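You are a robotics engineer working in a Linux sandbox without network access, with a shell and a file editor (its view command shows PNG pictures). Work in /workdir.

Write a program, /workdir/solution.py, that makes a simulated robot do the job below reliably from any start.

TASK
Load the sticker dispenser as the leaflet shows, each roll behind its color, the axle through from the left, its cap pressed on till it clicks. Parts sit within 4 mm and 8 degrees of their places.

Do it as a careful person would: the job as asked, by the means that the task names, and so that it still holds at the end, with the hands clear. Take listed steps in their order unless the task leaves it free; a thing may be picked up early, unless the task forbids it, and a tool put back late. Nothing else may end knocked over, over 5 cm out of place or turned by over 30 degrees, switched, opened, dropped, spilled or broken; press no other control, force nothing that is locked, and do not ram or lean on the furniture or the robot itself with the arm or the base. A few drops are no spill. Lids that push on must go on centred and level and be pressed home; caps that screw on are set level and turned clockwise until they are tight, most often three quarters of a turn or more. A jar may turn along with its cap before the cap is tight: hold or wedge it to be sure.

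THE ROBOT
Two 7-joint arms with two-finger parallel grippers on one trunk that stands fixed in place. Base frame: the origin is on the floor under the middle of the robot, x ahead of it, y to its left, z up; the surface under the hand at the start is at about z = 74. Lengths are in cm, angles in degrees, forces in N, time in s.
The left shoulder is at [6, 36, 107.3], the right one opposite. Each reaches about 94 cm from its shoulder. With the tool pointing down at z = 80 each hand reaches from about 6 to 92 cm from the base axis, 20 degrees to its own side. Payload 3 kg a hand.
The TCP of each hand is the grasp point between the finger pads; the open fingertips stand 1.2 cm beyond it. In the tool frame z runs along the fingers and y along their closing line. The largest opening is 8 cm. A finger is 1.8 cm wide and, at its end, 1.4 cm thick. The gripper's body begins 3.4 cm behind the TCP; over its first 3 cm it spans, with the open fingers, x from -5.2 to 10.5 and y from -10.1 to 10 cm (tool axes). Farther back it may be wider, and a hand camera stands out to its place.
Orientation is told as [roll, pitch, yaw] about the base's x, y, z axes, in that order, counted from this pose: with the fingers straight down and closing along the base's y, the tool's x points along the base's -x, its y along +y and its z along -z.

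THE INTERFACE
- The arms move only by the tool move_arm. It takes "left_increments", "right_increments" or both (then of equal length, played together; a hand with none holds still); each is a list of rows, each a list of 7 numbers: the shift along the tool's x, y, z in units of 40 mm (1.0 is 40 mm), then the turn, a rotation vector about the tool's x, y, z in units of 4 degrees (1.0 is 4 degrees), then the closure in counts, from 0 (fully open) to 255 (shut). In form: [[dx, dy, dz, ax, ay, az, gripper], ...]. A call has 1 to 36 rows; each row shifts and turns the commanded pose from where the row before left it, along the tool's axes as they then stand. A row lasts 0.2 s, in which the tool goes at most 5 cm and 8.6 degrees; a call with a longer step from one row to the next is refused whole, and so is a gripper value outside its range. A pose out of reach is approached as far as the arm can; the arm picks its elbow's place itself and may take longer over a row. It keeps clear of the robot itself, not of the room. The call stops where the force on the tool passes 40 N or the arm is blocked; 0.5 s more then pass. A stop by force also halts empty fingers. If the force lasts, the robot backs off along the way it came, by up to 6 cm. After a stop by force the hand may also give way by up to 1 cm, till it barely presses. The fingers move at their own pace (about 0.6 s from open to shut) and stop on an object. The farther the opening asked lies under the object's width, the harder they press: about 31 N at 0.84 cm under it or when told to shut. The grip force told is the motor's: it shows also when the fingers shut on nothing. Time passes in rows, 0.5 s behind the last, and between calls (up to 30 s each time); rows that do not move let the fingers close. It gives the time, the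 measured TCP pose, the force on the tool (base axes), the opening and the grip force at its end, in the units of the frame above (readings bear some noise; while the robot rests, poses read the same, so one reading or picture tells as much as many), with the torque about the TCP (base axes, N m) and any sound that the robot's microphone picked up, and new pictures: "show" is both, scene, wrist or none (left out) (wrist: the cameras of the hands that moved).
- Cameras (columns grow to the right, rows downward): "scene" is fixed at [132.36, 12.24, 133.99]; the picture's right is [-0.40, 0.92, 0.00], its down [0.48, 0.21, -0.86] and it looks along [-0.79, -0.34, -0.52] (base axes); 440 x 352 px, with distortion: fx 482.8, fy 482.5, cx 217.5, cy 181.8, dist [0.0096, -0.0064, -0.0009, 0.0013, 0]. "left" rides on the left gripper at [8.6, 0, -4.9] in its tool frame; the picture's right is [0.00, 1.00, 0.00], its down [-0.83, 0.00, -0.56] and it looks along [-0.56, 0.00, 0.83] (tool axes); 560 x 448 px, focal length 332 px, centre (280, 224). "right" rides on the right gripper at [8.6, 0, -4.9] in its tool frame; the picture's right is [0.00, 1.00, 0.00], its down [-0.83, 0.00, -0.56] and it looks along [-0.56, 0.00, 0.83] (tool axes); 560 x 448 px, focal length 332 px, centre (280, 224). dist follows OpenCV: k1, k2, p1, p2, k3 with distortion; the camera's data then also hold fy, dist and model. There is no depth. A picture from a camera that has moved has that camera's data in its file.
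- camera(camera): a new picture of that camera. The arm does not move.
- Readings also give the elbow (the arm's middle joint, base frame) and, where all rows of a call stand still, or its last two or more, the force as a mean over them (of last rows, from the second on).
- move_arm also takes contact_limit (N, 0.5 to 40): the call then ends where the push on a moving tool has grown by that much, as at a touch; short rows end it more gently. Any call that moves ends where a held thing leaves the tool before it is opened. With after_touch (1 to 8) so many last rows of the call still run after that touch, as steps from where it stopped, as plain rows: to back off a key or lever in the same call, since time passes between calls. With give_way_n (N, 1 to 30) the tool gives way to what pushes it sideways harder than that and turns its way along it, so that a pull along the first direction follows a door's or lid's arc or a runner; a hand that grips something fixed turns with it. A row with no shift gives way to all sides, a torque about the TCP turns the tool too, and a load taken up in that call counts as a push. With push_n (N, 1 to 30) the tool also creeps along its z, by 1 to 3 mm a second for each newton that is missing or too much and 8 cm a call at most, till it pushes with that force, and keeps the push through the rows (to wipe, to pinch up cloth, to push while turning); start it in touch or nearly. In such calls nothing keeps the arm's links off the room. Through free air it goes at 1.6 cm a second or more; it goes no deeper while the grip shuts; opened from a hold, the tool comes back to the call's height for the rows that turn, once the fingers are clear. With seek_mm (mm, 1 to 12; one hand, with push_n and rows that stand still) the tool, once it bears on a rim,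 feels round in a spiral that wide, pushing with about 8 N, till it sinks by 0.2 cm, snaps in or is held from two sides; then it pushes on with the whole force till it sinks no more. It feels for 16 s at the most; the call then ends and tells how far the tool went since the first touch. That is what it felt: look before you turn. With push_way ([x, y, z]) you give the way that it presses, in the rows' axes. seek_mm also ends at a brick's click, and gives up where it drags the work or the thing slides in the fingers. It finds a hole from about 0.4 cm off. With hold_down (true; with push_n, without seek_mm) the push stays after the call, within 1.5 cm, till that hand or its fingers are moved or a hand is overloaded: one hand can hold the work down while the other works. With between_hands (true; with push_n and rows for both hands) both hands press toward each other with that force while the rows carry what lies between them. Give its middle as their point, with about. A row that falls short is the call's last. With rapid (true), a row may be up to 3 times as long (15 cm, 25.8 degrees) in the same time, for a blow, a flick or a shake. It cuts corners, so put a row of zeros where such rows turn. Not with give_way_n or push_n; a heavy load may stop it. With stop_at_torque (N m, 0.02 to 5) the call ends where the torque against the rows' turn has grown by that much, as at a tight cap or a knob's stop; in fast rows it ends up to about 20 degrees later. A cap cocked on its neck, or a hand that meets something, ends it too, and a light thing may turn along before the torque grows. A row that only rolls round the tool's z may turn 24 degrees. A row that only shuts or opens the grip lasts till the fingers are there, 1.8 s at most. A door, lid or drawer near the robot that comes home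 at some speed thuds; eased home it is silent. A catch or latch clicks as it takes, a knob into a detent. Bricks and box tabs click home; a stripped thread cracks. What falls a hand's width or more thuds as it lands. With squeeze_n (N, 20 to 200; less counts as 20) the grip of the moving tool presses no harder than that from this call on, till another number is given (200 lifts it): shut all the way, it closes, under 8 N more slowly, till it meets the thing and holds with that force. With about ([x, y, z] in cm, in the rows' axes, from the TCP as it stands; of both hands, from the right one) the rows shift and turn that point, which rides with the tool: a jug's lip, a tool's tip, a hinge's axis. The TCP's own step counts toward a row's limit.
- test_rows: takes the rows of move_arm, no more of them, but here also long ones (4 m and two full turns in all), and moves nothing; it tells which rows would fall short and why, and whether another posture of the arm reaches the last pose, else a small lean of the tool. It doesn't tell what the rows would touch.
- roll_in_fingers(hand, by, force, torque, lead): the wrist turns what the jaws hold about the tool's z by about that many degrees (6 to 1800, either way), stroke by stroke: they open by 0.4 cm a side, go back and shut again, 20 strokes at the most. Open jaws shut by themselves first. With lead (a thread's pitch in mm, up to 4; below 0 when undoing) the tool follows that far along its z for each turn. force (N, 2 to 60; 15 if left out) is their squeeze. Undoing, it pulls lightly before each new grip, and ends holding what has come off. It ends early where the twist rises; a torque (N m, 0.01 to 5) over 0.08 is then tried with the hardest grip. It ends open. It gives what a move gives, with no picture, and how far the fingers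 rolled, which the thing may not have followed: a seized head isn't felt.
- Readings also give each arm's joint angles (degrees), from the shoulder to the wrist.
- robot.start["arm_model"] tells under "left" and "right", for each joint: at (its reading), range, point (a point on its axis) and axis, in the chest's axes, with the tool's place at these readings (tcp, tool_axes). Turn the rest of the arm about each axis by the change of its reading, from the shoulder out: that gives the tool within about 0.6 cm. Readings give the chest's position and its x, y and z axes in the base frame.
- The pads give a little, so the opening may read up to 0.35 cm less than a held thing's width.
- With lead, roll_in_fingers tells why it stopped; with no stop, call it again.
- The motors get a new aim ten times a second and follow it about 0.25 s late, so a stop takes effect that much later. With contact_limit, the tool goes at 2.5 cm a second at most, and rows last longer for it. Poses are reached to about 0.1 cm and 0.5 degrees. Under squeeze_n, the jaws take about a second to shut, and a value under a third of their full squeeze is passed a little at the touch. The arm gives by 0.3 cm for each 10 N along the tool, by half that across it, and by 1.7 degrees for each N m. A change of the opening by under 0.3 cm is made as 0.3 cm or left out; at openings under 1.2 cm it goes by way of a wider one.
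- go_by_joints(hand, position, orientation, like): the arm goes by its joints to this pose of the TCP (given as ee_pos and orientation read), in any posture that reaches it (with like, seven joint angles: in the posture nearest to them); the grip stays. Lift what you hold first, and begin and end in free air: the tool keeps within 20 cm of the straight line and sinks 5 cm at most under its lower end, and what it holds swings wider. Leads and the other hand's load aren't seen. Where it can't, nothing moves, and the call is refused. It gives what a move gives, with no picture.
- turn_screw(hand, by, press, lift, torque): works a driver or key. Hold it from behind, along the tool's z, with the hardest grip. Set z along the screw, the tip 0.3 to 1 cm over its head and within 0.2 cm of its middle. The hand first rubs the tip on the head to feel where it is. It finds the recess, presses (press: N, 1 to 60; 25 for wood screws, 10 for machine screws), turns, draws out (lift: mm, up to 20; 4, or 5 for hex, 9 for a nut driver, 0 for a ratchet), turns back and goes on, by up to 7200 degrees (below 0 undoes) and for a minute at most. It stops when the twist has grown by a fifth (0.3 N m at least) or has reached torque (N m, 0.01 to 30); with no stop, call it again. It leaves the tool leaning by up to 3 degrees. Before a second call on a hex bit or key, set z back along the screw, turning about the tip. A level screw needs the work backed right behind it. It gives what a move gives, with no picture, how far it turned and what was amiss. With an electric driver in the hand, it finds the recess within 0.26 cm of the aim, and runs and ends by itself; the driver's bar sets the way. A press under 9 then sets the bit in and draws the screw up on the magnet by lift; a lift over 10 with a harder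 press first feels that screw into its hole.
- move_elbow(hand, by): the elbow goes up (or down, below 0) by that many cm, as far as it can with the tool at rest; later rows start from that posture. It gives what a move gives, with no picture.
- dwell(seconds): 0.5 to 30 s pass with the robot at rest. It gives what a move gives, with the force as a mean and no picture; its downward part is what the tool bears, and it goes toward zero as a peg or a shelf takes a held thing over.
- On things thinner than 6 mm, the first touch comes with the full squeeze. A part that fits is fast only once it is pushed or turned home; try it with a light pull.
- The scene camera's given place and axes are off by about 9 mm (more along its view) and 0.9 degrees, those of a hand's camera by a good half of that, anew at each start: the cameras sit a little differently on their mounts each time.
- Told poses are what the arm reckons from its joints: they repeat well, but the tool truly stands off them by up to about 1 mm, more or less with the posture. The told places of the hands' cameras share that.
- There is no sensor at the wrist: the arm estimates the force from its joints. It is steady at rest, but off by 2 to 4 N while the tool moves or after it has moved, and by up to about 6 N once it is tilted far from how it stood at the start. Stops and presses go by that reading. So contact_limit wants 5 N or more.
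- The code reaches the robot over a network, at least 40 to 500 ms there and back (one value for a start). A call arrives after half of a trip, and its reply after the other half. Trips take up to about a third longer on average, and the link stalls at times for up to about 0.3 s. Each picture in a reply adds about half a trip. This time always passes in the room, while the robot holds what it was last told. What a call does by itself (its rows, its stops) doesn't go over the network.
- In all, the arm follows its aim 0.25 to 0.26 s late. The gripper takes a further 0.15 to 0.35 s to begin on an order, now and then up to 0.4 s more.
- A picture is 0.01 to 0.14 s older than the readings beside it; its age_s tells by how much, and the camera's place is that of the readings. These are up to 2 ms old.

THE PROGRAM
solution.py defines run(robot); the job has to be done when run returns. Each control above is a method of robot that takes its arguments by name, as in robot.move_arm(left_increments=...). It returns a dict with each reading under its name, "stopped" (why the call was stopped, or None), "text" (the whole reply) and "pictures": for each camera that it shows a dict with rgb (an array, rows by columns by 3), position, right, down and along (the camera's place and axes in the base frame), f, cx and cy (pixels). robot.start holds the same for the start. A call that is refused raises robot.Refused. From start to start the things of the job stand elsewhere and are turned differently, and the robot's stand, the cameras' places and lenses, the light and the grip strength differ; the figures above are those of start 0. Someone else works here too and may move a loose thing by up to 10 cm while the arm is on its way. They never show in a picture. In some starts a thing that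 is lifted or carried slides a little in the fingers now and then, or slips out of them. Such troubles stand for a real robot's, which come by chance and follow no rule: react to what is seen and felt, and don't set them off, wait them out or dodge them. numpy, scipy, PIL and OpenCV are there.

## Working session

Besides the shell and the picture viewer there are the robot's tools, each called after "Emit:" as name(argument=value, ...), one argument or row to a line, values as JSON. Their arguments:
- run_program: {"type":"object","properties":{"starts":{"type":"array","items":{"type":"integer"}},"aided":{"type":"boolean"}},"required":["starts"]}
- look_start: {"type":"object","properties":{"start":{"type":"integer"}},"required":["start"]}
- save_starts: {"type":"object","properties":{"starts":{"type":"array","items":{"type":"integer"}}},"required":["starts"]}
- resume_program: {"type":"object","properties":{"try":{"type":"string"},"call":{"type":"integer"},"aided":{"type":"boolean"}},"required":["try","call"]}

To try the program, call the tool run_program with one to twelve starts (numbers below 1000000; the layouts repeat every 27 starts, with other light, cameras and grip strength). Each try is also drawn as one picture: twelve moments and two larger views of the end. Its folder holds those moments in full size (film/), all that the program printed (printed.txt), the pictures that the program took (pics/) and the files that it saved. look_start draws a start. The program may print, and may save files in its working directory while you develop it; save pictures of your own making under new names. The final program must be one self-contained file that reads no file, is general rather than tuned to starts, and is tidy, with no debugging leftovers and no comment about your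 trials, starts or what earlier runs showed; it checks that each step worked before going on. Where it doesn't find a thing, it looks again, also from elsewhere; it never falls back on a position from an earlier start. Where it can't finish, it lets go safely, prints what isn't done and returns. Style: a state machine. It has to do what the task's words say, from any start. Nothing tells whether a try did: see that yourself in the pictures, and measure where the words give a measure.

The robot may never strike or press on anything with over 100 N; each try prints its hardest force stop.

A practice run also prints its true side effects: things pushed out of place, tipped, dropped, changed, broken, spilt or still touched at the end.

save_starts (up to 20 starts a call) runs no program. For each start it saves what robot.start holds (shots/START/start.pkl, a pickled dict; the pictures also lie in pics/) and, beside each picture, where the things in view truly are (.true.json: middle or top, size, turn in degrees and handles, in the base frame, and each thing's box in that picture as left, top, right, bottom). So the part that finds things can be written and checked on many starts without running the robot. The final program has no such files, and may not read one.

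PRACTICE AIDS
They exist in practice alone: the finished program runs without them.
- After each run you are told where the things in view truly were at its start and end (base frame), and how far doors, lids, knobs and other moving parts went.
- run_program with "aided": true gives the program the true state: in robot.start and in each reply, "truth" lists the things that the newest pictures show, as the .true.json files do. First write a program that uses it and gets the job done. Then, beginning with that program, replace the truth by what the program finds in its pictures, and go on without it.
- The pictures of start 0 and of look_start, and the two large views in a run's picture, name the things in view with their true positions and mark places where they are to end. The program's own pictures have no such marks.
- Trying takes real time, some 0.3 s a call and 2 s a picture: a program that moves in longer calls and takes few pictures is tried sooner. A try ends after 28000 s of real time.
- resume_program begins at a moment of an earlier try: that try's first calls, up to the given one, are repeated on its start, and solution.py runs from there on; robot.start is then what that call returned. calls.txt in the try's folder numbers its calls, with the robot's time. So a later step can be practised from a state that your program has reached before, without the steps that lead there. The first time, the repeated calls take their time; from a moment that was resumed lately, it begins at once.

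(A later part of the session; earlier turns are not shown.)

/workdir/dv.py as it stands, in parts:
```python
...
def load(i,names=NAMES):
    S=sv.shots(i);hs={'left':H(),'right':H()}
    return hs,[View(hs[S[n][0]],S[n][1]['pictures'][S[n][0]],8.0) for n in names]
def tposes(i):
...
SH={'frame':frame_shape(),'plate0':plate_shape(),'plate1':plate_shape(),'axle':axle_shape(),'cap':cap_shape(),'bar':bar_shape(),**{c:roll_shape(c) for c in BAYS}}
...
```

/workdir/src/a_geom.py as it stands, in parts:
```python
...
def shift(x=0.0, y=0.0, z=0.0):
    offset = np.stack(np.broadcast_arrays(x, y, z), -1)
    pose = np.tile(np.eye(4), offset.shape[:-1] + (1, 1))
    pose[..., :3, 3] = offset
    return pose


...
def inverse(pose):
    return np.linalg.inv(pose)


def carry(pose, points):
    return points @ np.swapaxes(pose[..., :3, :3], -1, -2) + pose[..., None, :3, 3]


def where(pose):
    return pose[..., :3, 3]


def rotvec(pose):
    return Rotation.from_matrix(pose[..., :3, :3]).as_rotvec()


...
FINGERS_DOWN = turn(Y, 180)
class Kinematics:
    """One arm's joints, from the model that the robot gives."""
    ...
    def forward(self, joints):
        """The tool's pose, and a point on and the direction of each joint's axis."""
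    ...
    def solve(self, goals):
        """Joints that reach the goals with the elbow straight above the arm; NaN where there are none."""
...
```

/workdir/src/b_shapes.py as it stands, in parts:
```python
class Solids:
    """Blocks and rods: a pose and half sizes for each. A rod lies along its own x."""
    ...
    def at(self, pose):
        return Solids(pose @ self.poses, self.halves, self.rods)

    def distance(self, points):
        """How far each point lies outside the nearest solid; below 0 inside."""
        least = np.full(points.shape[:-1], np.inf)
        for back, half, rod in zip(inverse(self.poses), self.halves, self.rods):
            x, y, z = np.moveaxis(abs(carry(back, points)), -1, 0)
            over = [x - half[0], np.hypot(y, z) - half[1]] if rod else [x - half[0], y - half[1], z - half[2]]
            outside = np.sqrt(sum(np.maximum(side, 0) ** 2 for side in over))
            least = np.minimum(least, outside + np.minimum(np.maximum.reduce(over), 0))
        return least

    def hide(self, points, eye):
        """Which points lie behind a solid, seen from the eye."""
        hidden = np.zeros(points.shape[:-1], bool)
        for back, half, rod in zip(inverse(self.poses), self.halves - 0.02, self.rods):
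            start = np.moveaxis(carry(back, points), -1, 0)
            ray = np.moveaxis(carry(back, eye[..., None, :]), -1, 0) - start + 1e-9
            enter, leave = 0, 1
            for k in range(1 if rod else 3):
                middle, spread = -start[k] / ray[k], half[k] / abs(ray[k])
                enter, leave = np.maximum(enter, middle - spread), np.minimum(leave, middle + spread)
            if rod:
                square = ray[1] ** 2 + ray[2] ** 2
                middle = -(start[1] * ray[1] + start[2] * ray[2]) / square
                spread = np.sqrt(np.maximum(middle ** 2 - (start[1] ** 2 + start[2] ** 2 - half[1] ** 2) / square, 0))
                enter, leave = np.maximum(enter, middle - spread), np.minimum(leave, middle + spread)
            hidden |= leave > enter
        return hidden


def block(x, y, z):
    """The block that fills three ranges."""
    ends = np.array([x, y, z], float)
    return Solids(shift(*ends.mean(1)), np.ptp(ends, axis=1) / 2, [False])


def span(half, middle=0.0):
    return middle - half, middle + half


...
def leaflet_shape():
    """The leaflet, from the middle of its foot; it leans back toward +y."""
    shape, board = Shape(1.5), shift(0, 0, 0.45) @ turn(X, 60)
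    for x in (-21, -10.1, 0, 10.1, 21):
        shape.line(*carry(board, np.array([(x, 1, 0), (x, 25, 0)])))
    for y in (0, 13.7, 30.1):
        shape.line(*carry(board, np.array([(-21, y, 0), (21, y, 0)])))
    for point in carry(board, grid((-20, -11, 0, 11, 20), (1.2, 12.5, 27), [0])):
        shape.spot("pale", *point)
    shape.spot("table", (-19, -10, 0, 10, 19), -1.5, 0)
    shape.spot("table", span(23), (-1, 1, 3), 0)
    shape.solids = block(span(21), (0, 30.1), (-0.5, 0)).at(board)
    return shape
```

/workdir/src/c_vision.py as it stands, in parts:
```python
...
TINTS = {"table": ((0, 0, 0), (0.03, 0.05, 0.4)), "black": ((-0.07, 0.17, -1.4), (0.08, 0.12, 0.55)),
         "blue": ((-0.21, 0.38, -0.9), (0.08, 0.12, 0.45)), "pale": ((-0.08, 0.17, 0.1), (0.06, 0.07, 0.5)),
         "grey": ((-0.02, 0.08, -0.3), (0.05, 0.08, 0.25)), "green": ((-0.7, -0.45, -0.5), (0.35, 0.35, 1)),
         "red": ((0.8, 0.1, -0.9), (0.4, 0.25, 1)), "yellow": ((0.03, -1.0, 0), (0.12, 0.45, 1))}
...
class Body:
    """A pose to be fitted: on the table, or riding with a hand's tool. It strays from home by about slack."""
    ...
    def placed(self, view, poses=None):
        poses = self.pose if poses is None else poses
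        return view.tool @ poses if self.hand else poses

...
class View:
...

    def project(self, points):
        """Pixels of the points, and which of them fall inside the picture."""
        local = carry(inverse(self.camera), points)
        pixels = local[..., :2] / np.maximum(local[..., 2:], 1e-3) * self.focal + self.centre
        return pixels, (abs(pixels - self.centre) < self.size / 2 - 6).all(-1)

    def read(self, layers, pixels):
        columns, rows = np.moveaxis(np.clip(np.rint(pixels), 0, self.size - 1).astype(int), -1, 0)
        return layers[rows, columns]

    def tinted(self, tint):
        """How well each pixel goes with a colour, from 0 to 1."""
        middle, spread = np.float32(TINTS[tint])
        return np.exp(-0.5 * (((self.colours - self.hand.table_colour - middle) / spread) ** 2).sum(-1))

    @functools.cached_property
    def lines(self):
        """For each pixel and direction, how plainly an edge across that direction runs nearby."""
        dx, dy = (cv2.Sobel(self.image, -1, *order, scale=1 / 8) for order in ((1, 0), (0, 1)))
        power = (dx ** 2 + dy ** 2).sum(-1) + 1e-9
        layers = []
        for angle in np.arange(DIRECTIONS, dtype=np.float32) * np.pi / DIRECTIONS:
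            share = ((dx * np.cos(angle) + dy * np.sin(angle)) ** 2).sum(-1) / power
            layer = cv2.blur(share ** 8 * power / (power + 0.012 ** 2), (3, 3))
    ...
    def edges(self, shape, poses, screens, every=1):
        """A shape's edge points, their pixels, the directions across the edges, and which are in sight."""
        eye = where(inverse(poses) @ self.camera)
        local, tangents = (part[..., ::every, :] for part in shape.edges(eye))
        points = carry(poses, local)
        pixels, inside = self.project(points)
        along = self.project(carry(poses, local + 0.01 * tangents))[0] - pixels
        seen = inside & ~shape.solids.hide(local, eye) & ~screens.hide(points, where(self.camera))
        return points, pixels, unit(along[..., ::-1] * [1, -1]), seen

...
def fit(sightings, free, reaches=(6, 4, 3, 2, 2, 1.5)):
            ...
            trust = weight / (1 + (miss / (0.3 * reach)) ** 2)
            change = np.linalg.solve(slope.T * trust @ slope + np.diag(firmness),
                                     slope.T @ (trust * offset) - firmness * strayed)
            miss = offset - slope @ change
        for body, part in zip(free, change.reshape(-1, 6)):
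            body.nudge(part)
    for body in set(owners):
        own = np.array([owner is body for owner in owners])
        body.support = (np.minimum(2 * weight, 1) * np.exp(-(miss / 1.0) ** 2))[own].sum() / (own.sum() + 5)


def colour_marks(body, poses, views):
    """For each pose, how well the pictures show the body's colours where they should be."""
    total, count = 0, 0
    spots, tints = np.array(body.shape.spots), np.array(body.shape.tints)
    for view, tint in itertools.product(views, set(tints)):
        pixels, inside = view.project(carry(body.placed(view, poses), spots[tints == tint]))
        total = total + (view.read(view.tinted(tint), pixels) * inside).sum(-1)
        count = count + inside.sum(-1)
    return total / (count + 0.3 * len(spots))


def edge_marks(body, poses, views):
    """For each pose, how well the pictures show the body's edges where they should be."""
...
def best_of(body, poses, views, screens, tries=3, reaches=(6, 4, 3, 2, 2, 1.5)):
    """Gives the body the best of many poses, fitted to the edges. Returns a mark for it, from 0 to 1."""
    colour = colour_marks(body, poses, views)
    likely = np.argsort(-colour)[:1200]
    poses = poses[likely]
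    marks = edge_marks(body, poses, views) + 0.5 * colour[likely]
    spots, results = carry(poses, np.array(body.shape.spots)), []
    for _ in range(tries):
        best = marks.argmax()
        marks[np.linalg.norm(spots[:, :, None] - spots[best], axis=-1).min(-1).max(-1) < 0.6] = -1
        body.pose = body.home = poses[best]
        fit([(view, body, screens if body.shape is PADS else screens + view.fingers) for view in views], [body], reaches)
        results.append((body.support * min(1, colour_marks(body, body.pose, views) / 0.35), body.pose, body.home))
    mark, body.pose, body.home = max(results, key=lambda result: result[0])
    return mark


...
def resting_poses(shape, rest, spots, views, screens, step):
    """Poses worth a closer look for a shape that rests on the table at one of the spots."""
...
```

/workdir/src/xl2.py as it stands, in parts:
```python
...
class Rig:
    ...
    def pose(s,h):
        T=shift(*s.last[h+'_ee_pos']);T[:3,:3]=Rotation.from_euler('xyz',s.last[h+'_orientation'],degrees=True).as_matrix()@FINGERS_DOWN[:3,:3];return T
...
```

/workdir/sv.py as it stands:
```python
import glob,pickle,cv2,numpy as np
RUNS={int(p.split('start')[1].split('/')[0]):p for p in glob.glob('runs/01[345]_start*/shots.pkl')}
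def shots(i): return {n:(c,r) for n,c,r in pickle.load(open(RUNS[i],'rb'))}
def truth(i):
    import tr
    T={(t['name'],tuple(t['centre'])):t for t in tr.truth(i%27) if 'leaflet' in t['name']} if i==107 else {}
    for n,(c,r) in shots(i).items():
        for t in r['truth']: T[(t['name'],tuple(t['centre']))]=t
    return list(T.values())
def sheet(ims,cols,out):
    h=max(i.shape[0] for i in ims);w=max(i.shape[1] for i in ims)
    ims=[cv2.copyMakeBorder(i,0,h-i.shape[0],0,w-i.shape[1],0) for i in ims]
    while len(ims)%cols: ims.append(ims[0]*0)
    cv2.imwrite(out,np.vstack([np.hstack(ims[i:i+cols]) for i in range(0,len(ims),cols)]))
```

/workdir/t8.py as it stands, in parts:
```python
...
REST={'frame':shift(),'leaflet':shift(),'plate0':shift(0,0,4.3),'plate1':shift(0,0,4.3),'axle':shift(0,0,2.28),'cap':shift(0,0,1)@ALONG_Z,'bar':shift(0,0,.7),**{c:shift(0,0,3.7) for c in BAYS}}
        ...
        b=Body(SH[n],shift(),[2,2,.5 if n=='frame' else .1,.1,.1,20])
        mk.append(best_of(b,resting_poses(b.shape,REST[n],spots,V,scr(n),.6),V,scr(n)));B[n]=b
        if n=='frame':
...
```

```bash
cd /workdir; python - <<'E'
s=open('src/b_shapes.py').read()
s=s.replace('''            start = np.moveaxis(carry(back, points), -1, 0)
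            ray = np.moveaxis(carry(back, eye[..., None, :]), -1, 0) - start + 1e-9
''','''            start = carry(back, points)
            start, ray = np.moveaxis([start, carry(back, eye[..., None, :]) - start + 1e-9], -1, 1)
''')
open('src/b_shapes.py','w').write(s)
E
export OMP_NUM_THREADS=1; python t8.py 100 101 102 > v/o1 & python t8.py 107 112 125 > v/o2; wait; cat v/o1 v/o2
```

```text
100 mk [79 68 61 75 75 75 80 71 67 81 75 76] err [26 25 26 17 10 15 25 14 11 16] yaw [0 0 0 0 0 0 0 0 0] pad 0.84 2 34
101 mk [64 83 58 81 74 70 82 61 59 80 68 65] err [19 22 16 16 17 36  9  9 14 13] yaw [ 0  0 -1 -1 -1  0  0  0  0] pad 0.85 2 36
102 mk [93 91 59 75 71 72 78 60 58 76 67 59] err [20 16 14 19 17 31 17 17 21 24] yaw [0 0 0 1 0 1 0 1 1] pad 0.90 2 33
107 mk [66 70 53 85 71 75 76 64 62 72 84 70] err [  16  136   27   23   14   16   17   10 4974    2] yaw [0 0 0 0 0 0 0 1 0] pad 0.88 2 33
112 mk [65 76 66 85 75 80 78 70 63 84 73 71] err [11 12  6 19  7 10  8 26 11 15] yaw [-1  0  0  0  0  0  0  0  0] pad 0.87 2 34
125 mk [69 81 52 84 74 76 81 71 68 81 77 78] err [17 22 17 15 12 11 17 10 15 17] yaw [0 0 0 0 0 0 0 0 0] pad 0.87 2 35
```

```bash
cd /workdir; export OMP_NUM_THREADS=1; python -m cProfile -s tottime t8.py 107 | head -24 | cut -c1-130; python -c "
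from dv import *
for i in (100,101,102,107,112,125):
    m,P,_=pickle.load(open(f'v/cal_{i}.pkl','rb'));T=tposes(i)
    print(i,*[where(P[n])-where(T[n]) for n in ('frame','green','axle','cap','bar')], where(P['plate0']))
"
```

```text
107 mk [66 70 53 85 71 75 76 64 62 72 84 70] err [  16  136   27   23   14   16   17   10 4974    2] yaw [0 0 0 0 0 0 0 1 0] pad 0
         3057192 function calls (3040989 primitive calls) in 35.718 seconds

   Ordered by: internal time

   ncalls  tottime  percall  cumtime  percall filename:lineno(function)
    68714    7.954    0.000    8.145    0.000 <string>:42(carry)
    25085    5.544    0.000    5.544    0.000 {method 'reduce' of 'numpy.ufunc' objects}
     6753    4.586    0.001    9.655    0.001 <string>:75(project)
     3078    4.051    0.001    7.680    0.002 <string>:27(hide)
      528    3.268    0.006    5.760    0.011 <string>:85(tinted)
      600    1.563    0.003    3.034    0.005 <string>:81(read)
      610    1.045    0.002    1.045    0.002 _methods.py:98(_clip)
    74255    0.472    0.000    0.472    0.000 {built-in method builtins.abs}
    66163    0.464    0.000    0.464    0.000 {built-in method numpy.asarray}
    30379    0.403    0.000    0.403    0.000 {method 'astype' of 'numpy.ndarray' objects}
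     1069    0.381    0.000    0.818    0.001 <string>:112(nearest_edges)
     4276    0.346    0.000    0.346    0.000 {remap}
    96954    0.322    0.000    0.497    0.000 numeric.py:1420(normalize_axis_tuple)
    48475    0.313    0.000    1.374    0.000 numeric.py:1482(moveaxis)
     1506    0.285    0.000    9.070    0.006 <string>:102(edges)
       12    0.267    0.022   30.336    2.528 <string>:191(best_of)
    11612    0.262    0.000    0.456    0.000 _linalg.py:557(inv)
     1506    0.222    0.000    0.673    0.000 <string>:101(edges)
100 [-0.01 -0.13 -0.24] [-0.2  -0.05 -0.17] [-0.07 -0.08 -0.11] [-0.12 -0.06 -0.21] [-0.06 -0.08 -0.11] [68.62 -8.64 78.2 ]
101 [ 0.01  0.07 -0.19] [ 0.03  0.09 -0.14] [ 0.03 -0.13 -0.35] [ 0.05  0.05 -0.07] [-0.01  0.07 -0.06] [ 70.02 -16.16  78.16]
102 [ 0.01  0.02 -0.2 ] [-0.07 -0.   -0.13] [ 0.01 -0.09 -0.3 ] [ 0.02 -0.03 -0.17] [-0.01  0.08 -0.16] [74.01 -8.35 78.13]
107 [ 0.04  0.08 -0.14] [ 0.15 -0.02 -0.23] [-0.03 -0.01 -0.16] [ 0.09  0.02 -0.14] [ 0.    0.04 -0.1 ] [101.43 -16.25  78.14]
112 [ 0.03 -0.03 -0.11] [-0.01 -0.   -0.06] [ 0.05 -0.04 -0.09] [-0.01 -0.05 -0.07] [ 0.05 -0.11 -0.23] [ 73.52 -22.72  78.19]
125 [ 0.1  -0.1  -0.11] [-0.01 -0.11 -0.13] [ 0.02 -0.07 -0.09] [ 0.06 -0.09 -0.14] [ 0.07 -0.09 -0.02] [79.71 10.71 78.24]
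```

```bash
cd /workdir; python - <<'E'
s=open('src/b_shapes.py').read()
s=s.replace('''    def distance(self, points):''','''    def __getitem__(self, chosen):
        return Solids(self.poses[chosen], self.halves[chosen], self.rods[chosen])

    def around(self, a, b, radius):
        """The solids that may come within radius of the line from a to b."""
        offsets, way = where(self.poses) - a, b - a
        offsets = offsets - np.clip(offsets @ way / (way @ way + 1e-9), 0, 1)[:, None] * way
        return self[np.linalg.norm(offsets, axis=1) < radius + np.linalg.norm(self.halves, axis=1)]

    def distance(self, points):''')
s=s.replace('''            x, y, z = np.moveaxis(abs(carry(back, points)), -1, 0)
''','''            x, y, z = abs(coordinates(back, points))
''')
s=s.replace('''            start = carry(back, points)
            start, ray = np.moveaxis([start, carry(back, eye[..., None, :]) - start + 1e-9], -1, 1)
''','''            start = coordinates(back, points)
            ray = coordinates(back, eye + np.zeros(points.shape[:-2] + (3,)))[..., None] - start + 1e-9
''')
s=s.replace('''    shape.solids = block(span(21), (0, 30.1), (-0.5, 0)).at(board)
''','''    shape.solids = block(span(21), (0, 30.1), (-0.5, 0)).at(board) + block(span(20), (9, 19), (0, 14))
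''')
open('src/b_shapes.py','w').write(s)
s=open('src/a_geom.py').read()
s=s.replace('''def where(pose):''','''def coordinates(pose, points):
    """Like carry for a single pose, but with x, y and z as three arrays."""
    return (pose[:3, :3] @ points.reshape(-1, 3).T + pose[:3, 3:]).reshape((3,) + points.shape[:-1])


def where(pose):''')
s=s.replace('''    return points @ np.swapaxes(pose[..., :3, :3], -1, -2) + pose[..., None, :3, 3]
''','''    return np.insert(points, 3, 1, -1) @ np.swapaxes(pose[..., :3, :], -1, -2).copy()
''')
open('src/a_geom.py','w').write(s)
s=open('src/c_vision.py').read()
a=s.index('    def project(');b=s.index('    @functools.cached_property')
s=s[:a]+'''    def project(self, points):
        """Pixels of the points, and which of them fall inside the picture."""
        x, y, z = coordinates(inverse(self.camera), points)
        scale = self.focal / np.maximum(z, 1e-3)
        x, y = x * scale, y * scale
        inside = (abs(x) < self.size[0] / 2 - 6) & (abs(y) < self.size[1] / 2 - 6)
        return np.stack([x + self.centre[0], y + self.centre[1]], -1), inside

    def read(self, layers, pixels):
        columns, rows = (np.clip(pixels[..., k] + 0.5, 0, self.size[k] - 1).astype(int) for k in (0, 1))
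        return layers[rows, columns]

    def tinted(self, tint):
        """How well each pixel goes with a colour, from 0 to 1."""
        middle, spread = np.array(TINTS[tint])
        scaled = cv2.transform(self.colours, np.c_[np.diag(1 / spread), -(self.hand.table_colour + middle) / spread])
        return np.exp(cv2.transform(scaled ** 2, np.full((1, 3), -0.5)))

'''+s[b:]
s=s.replace('''        seen = inside & ~shape.solids.hide(local, eye) & ~screens.hide(points, where(self.camera))
''','''        middle = points.reshape(-1, 3).mean(0)
        screens = screens.around(middle, where(self.camera), np.linalg.norm(points - middle, axis=-1).max())
        seen = inside & ~shape.solids.hide(local, eye) & ~screens.hide(points, where(self.camera))
''')
s=s.replace("/ (own.sum() + 5)","/ (own.sum() + 0.15 * len(body.shape.points))")
s=s.replace('''    for view, tint in itertools.product(views, set(tints)):
        pixels, inside = view.project(carry(body.placed(view, poses), spots[tints == tint]))
''','''    for view, tint in itertools.product(views, set(tints)):
        if body.hand or view is views[0]:
            points[tint] = carry(body.placed(view, poses), spots[tints == tint])
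        pixels, inside = view.project(points[tint])
''').replace("    total, count = 0, 0\n    spots, tints","    total, count, points = 0, 0, {}\n    spots, tints")
s=s.replace("np.argsort(-colour)[:1200]","np.argsort(-colour)[:800]")
open('src/c_vision.py','w').write(s)
s=open('t8.py').read()
s=s.replace("resting_poses(b.shape,REST[n],spots,V,scr(n),.6)","resting_poses(b.shape,REST[n],spots,V,scr(n),.6+.4*(n=='leaflet'))")
open('t8.py','w').write(s)
E
export OMP_NUM_THREADS=1; python -m cProfile -s tottime t8.py 107 | head -14 | cut -c1-150
```

```text
107 mk [64 68 50 75 69 73 74 64 62 70 65 71] err [ 15 136  26  22  13  16  17  10   2  26] yaw [0 0 0 0 0 0 0 0 0] pad 0.86 1 13
         2281334 function calls (2265130 primitive calls) in 15.023 seconds

   Ordered by: internal time

   ncalls  tottime  percall  cumtime  percall filename:lineno(function)
     3078    1.853    0.001    2.933    0.001 <string>:36(hide)
    28682    1.815    0.000    2.031    0.000 <string>:46(coordinates)
    25385    1.335    0.000    1.335    0.000 {method 'reduce' of 'numpy.ufunc' objects}
     6783    0.841    0.000    3.007    0.000 <string>:75(project)
      600    0.584    0.001    1.228    0.002 <string>:83(read)
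     8525    0.525    0.000    0.536    0.000 shape_base.py:380(stack)
     1079    0.435    0.000    0.890    0.001 <string>:117(nearest_edges)
     1056    0.395    0.000    0.395    0.000 {transform}
```

```bash
cd /workdir; export OMP_NUM_THREADS=1; python t8.py $(seq 100 113) > v/o1 & python t8.py $(seq 114 126) > v/o2; wait; cat v/o1 v/o2 | sed 's/  */ /g' | cut -c1-140;  python -c "
from dv import *
cal=pickle.load(open('cal1.pkl','rb'));E=[];M=[]
for i in range(100,127):
    m,P,_=pickle.load(open(f'v/cal_{i}.pkl','rb'));T=tposes(i)
    E.append([where(P[n])-where(T[n]) for n in ('frame','green','axle','cap','bar')])
    for h in m: M.append(np.r_[where(m[h])-where(cal[i][0][h]),np.degrees(rotvec(m[h]@inverse(cal[i][0][h])))])
np.set_printoptions(precision=3)
print(np.median(E,0),np.std(E,0),np.median(M,0),np.std(M,0),sep='\n')
"
```

```text
100 mk [77 66 59 68 72 73 78 72 67 78 73 73] err [26 35 26 17 10 15 25 14 11 16] yaw [0 1 0 0 0 0 0 0 0] pad 0.82 1 13
101 mk [63 81 56 74 71 67 79 61 59 78 66 62] err [19 22 16 16 17 36 9 9 14 13] yaw [ 0 0 -1 -1 -1 0 0 0 0] pad 0.83 1 12
102 mk [91 89 57 70 69 70 76 60 58 72 65 57] err [20 16 14 19 17 31 17 17 21 24] yaw [0 0 0 1 0 1 0 1 1] pad 0.88 1 12
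103 mk [81 88 53 67 77 66 73 62 64 81 71 73] err [14 13 19 21 4 33 19 7 8 7] yaw [0 0 0 0 0 1 0 0 0] pad 0.80 1 11
104 mk [85 64 49 61 77 73 80 65 62 72 67 65] err [31 52 19 23 24 41 28 17 22 20] yaw [0 0 0 0 0 1 0 0 0] pad 0.81 1 12
105 mk [87 87 63 72 77 79 79 75 68 78 68 64] err [19 20 13 13 6 16 12 13 11 20] yaw [ 0 0 -1 0 0 0 0 0 0] pad 0.84 1 12
106 mk [83 79 50 73 69 72 69 61 67 81 70 70] err [27 31 16 17 19 37 20 24 22 19] yaw [ 0 0 0 0 -1 0 0 0 0] pad 0.81 1 12
107 mk [64 68 50 75 69 73 74 64 62 70 65 71] err [ 15 136 26 22 13 16 17 10 2 26] yaw [0 0 0 0 0 0 0 0 0] pad 0.86 1 12
108 mk [87 80 51 58 79 71 75 60 65 53 67 64] err [ 32 35 20 21 14 57 27 3066 32 31] yaw [ 0 1 0 0 0 3 25 0 0] pad 0.81 1 12
109 mk [91 89 52 66 76 76 75 78 72 73 69 62] err [30 38 25 26 29 17 32 16 24 23] yaw [0 0 0 0 0 0 0 0 0] pad 0.63 1 12
110 mk [59 80 61 73 72 71 81 65 61 77 71 69] err [11 15 10 5 4 4 15 10 7 6] yaw [ 0 0 -1 -1 -1 0 -1 0 0] pad 0.80 1 13
111 mk [76 77 62 75 79 75 85 75 68 77 74 73] err [19 30 10 13 6 7 21 13 10 17] yaw [0 0 0 0 0 1 1 1 1] pad 0.87 1 13
112 mk [63 74 63 76 72 78 76 70 63 78 71 68] err [11 12 6 19 7 10 8 26 11 15] yaw [-1 0 0 0 0 0 0 0 0] pad 0.85 1 12
113 mk [71 74 48 74 71 69 72 59 61 80 65 67] err [18 35 17 19 14 32 19 12 12 15] yaw [0 0 0 0 0 0 0 0 0] pad 0.84 1 11
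114 mk [77 83 52 59 77 77 82 72 65 78 73 72] err [16 40 20 19 11 10 10 13 10 7] yaw [0 1 0 0 0 0 0 0 0] pad 0.80 1 14
115 mk [89 83 49 74 80 76 86 66 69 82 77 71] err [18 30 8 10 8 15 16 13 11 10] yaw [0 0 0 0 0 0 0 0 1] pad 0.83 1 12
116 mk [67 80 55 60 78 80 83 61 73 80 73 68] err [15 41 14 20 18 19 19 16 17 14] yaw [0 1 0 0 0 0 0 0 0] pad 0.82 1 12
117 mk [90 66 54 70 78 68 72 60 65 67 71 70] err [44 43 36 32 23 49 32 83 23 28] yaw [0 0 0 0 0 1 0 0 0] pad 0.89 1 11
118 mk [79 86 49 60 76 71 71 54 65 79 65 65] err [ 21 1016 13 15 16 32 21 12 24 18] yaw [0 0 0 0 0 3 0 0 0] pad 0.78 1 13
119 mk [63 70 48 69 70 62 63 51 56 65 62 67] err [34 19 21 21 21 24 31 7 27 29] yaw [ 0 0 0 0 0 1 -1 1 0] pad 0.86 1 11
120 mk [89 64 50 57 73 76 73 70 74 76 73 75] err [36 54 21 25 19 43 29 19 20 21] yaw [0 2 0 0 0 0 0 0 0] pad 0.86 1 12
121 mk [84 70 49 70 75 77 77 59 62 78 69 69] err [18 24 14 15 13 33 18 17 14 9] yaw [0 0 0 0 0 1 0 0 0] pad 0.82 1 13
122 mk [66 60 50 72 79 76 86 69 70 76 75 69] err [19 15 10 8 6 14 15 8 6 11] yaw [0 0 0 0 0 0 0 0 0] pad 0.83 1 11
123 mk [71 86 56 58 74 77 75 73 68 71 72 71] err [15 34 12 7 10 8 14 17 14 12] yaw [-1 1 0 0 0 0 0 0 0] pad 0.85 1 12
124 mk [78 68 49 69 63 67 78 66 65 75 72 68] err [23 36 21 16 11 13 15 28 17 20] yaw [ 0 0 -1 0 -1 0 0 0 0] pad 0.74 2 12
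125 mk [66 78 50 79 72 74 79 72 68 78 73 72] err [17 22 17 15 12 11 17 10 15 17] yaw [0 0 0 0 0 0 0 0 0] pad 0.83 1 13
126 mk [64 88 54 71 62 65 69 63 60 76 65 62] err [15 22 18 17 10 21 14 29 4 12] yaw [0 0 0 0 0 0 0 0 0] pad 0.70 1 12
[[-0.    -0.037 -0.187]
 [-0.051 -0.04  -0.136]
 [ 0.012 -0.069 -0.173]
 [-0.025 -0.04  -0.166]
 [ 0.005 -0.005 -0.113]]
[[0.058 0.064 0.081]
 [0.063 0.049 0.064]
 [0.068 0.1   0.141]
 [0.06  0.055 0.076]
 [4.941 3.037 0.097]]
[-0.062 -0.062  0.021 -0.058  0.113 -0.007]
[0.106 0.104 0.067 0.094 0.134 0.092]
```

```bash
cd /workdir; cat > t9.py <<'E'
from dv import *
ims=[]
for i in (108,117,112):
    m,P,tc=pickle.load(open(f'v/cal_{i}.pkl','rb'));hs,V=load(i);T=tposes(i)
    for h in hs: hs[h].mount.pose=m[h];hs[h].table_colour=tc[h]
    b=Body(SH['bar'],shift(0,0,-.15)@T['bar'],[1]*6)
    for v in V:
        px,ins=v.project(where(b.pose)[None])
        if ins[0]:
            c=px[0].astype(int);im=cv2.copyMakeBorder((255*v.rgb[...,::-1]).astype(np.uint8),70,70,70,70,0)[c[1]:c[1]+140,c[0]:c[0]+140]
            im=cv2.resize(im[::-1,::-1],None,fx=2.4,fy=2.4,interpolation=cv2.INTER_CUBIC);cv2.putText(im,'%d c%.2f e%.2f'%(i,colour_marks(b,b.pose,[v]),edge_marks(b,b.pose[None],[v])[0]),(5,20),0,.6,(0,0,255),2);ims.append(im)
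sheet(ims,5,'v/a.png')
E
python t9.py
```

```text
(no output)
```

View /workdir/v/a.png

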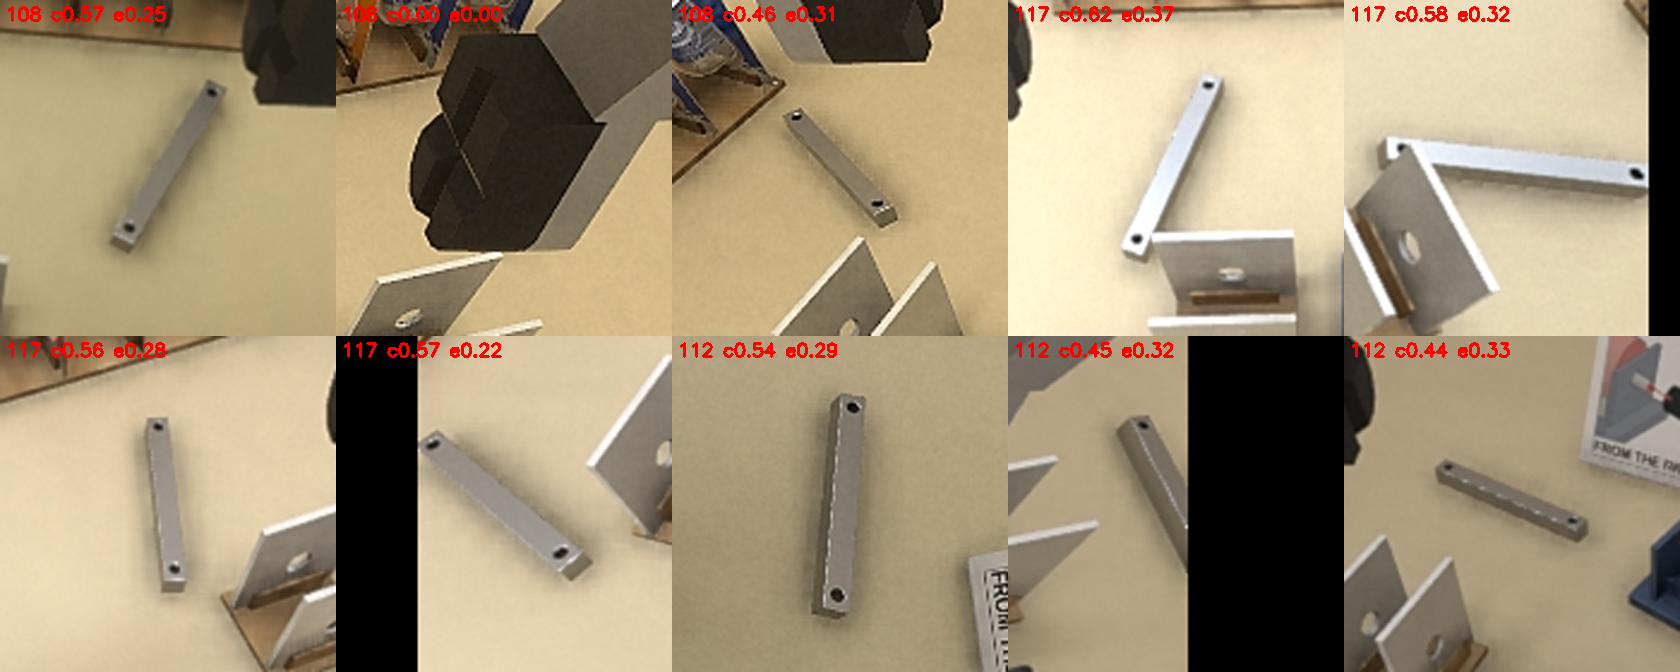

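```bash
cd /workdir; python -c "
from dv import *
st=sv.shots(100)['sleft'][1]
for h in ('left','right'):
    K=Kinematics(st,h);print(K.low,K.high)
    q=K.solve(shift(55,K.shoulder[1],85)@FINGERS_DOWN);t,p,a=K.forward(q);print(q);print(np.c_[p,a])
print([k for k in st.keys()])
"; cat src/e10.py | head -60
```

```text
[-164.  -99. -164.    6. -164.  -33. -209.] [164.  99. 164. 174. 164. 179. 119.]
[  0.02  13.42   0.   139.43   0.    27.15  -0.  ]
[[  5.98  36.   107.28   0.     0.    -1.  ]
 [  5.98  36.   107.28  -0.     1.     0.  ]
 [ 13.31  36.   138.02  -0.23   0.    -0.97]
 [ 21.33  36.   136.1   -0.     1.     0.  ]
 [ 46.2   36.01 105.69  -0.46  -0.     0.89]
 [ 46.2   36.01 105.69  -0.     1.    -0.  ]
 [ 55.    36.    95.     0.    -0.     1.  ]]
[-164.  -99. -164.    6. -164.  -33. -209.] [164.  99. 164. 174. 164. 179. 119.]
[ -0.01  13.39   0.   139.48   0.    27.13   0.  ]
[[  6.   -36.   107.28   0.     0.     1.  ]
 [  6.   -36.   107.28  -0.     1.     0.  ]
 [ 13.32 -35.99 138.02   0.23   0.     0.97]
 [ 21.34 -36.   136.11  -0.     1.    -0.  ]
 [ 46.2  -36.   105.7    0.46   0.    -0.89]
 [ 46.2  -36.   105.7    0.     1.    -0.  ]
 [ 55.   -36.    95.    -0.     0.    -1.  ]]
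['stopped', 'text', 'time_s', 'left_ee_pos', 'left_orientation', 'left_wrist_force', 'left_moment', 'left_finger_gap', 'left_grip_force', 'left_joint angles', 'left_elbow', 'right_ee_pos', 'right_orientation', 'right_wrist_force', 'right_moment', 'right_finger_gap', 'right_grip_force', 'right_joint angles', 'right_elbow', 'chest position', 'chest axes', 'truth', 'pictures', 'arm_model']
def run(robot):
    x=Rig(robot,M0);h='right'
    F=shift(41.45,-6.13,74)@turn(Z,-90.2)
    H=D((4,0,1.95),0,20)
    P=lambda z:F@shift(0,-3.42,z)@H
    x.go(h,P(7));x.go(h,P(4.7));
    for z in (4.1,3.8):
        x.go(h,P(z),.3);x.snap(h,f'b{z}','bar')
    x.grip(h,1.75);x.snap(h,'open','bar');x.go(h,P(12));x.snap(h,'end','bar');x.snap('scene','s')
```

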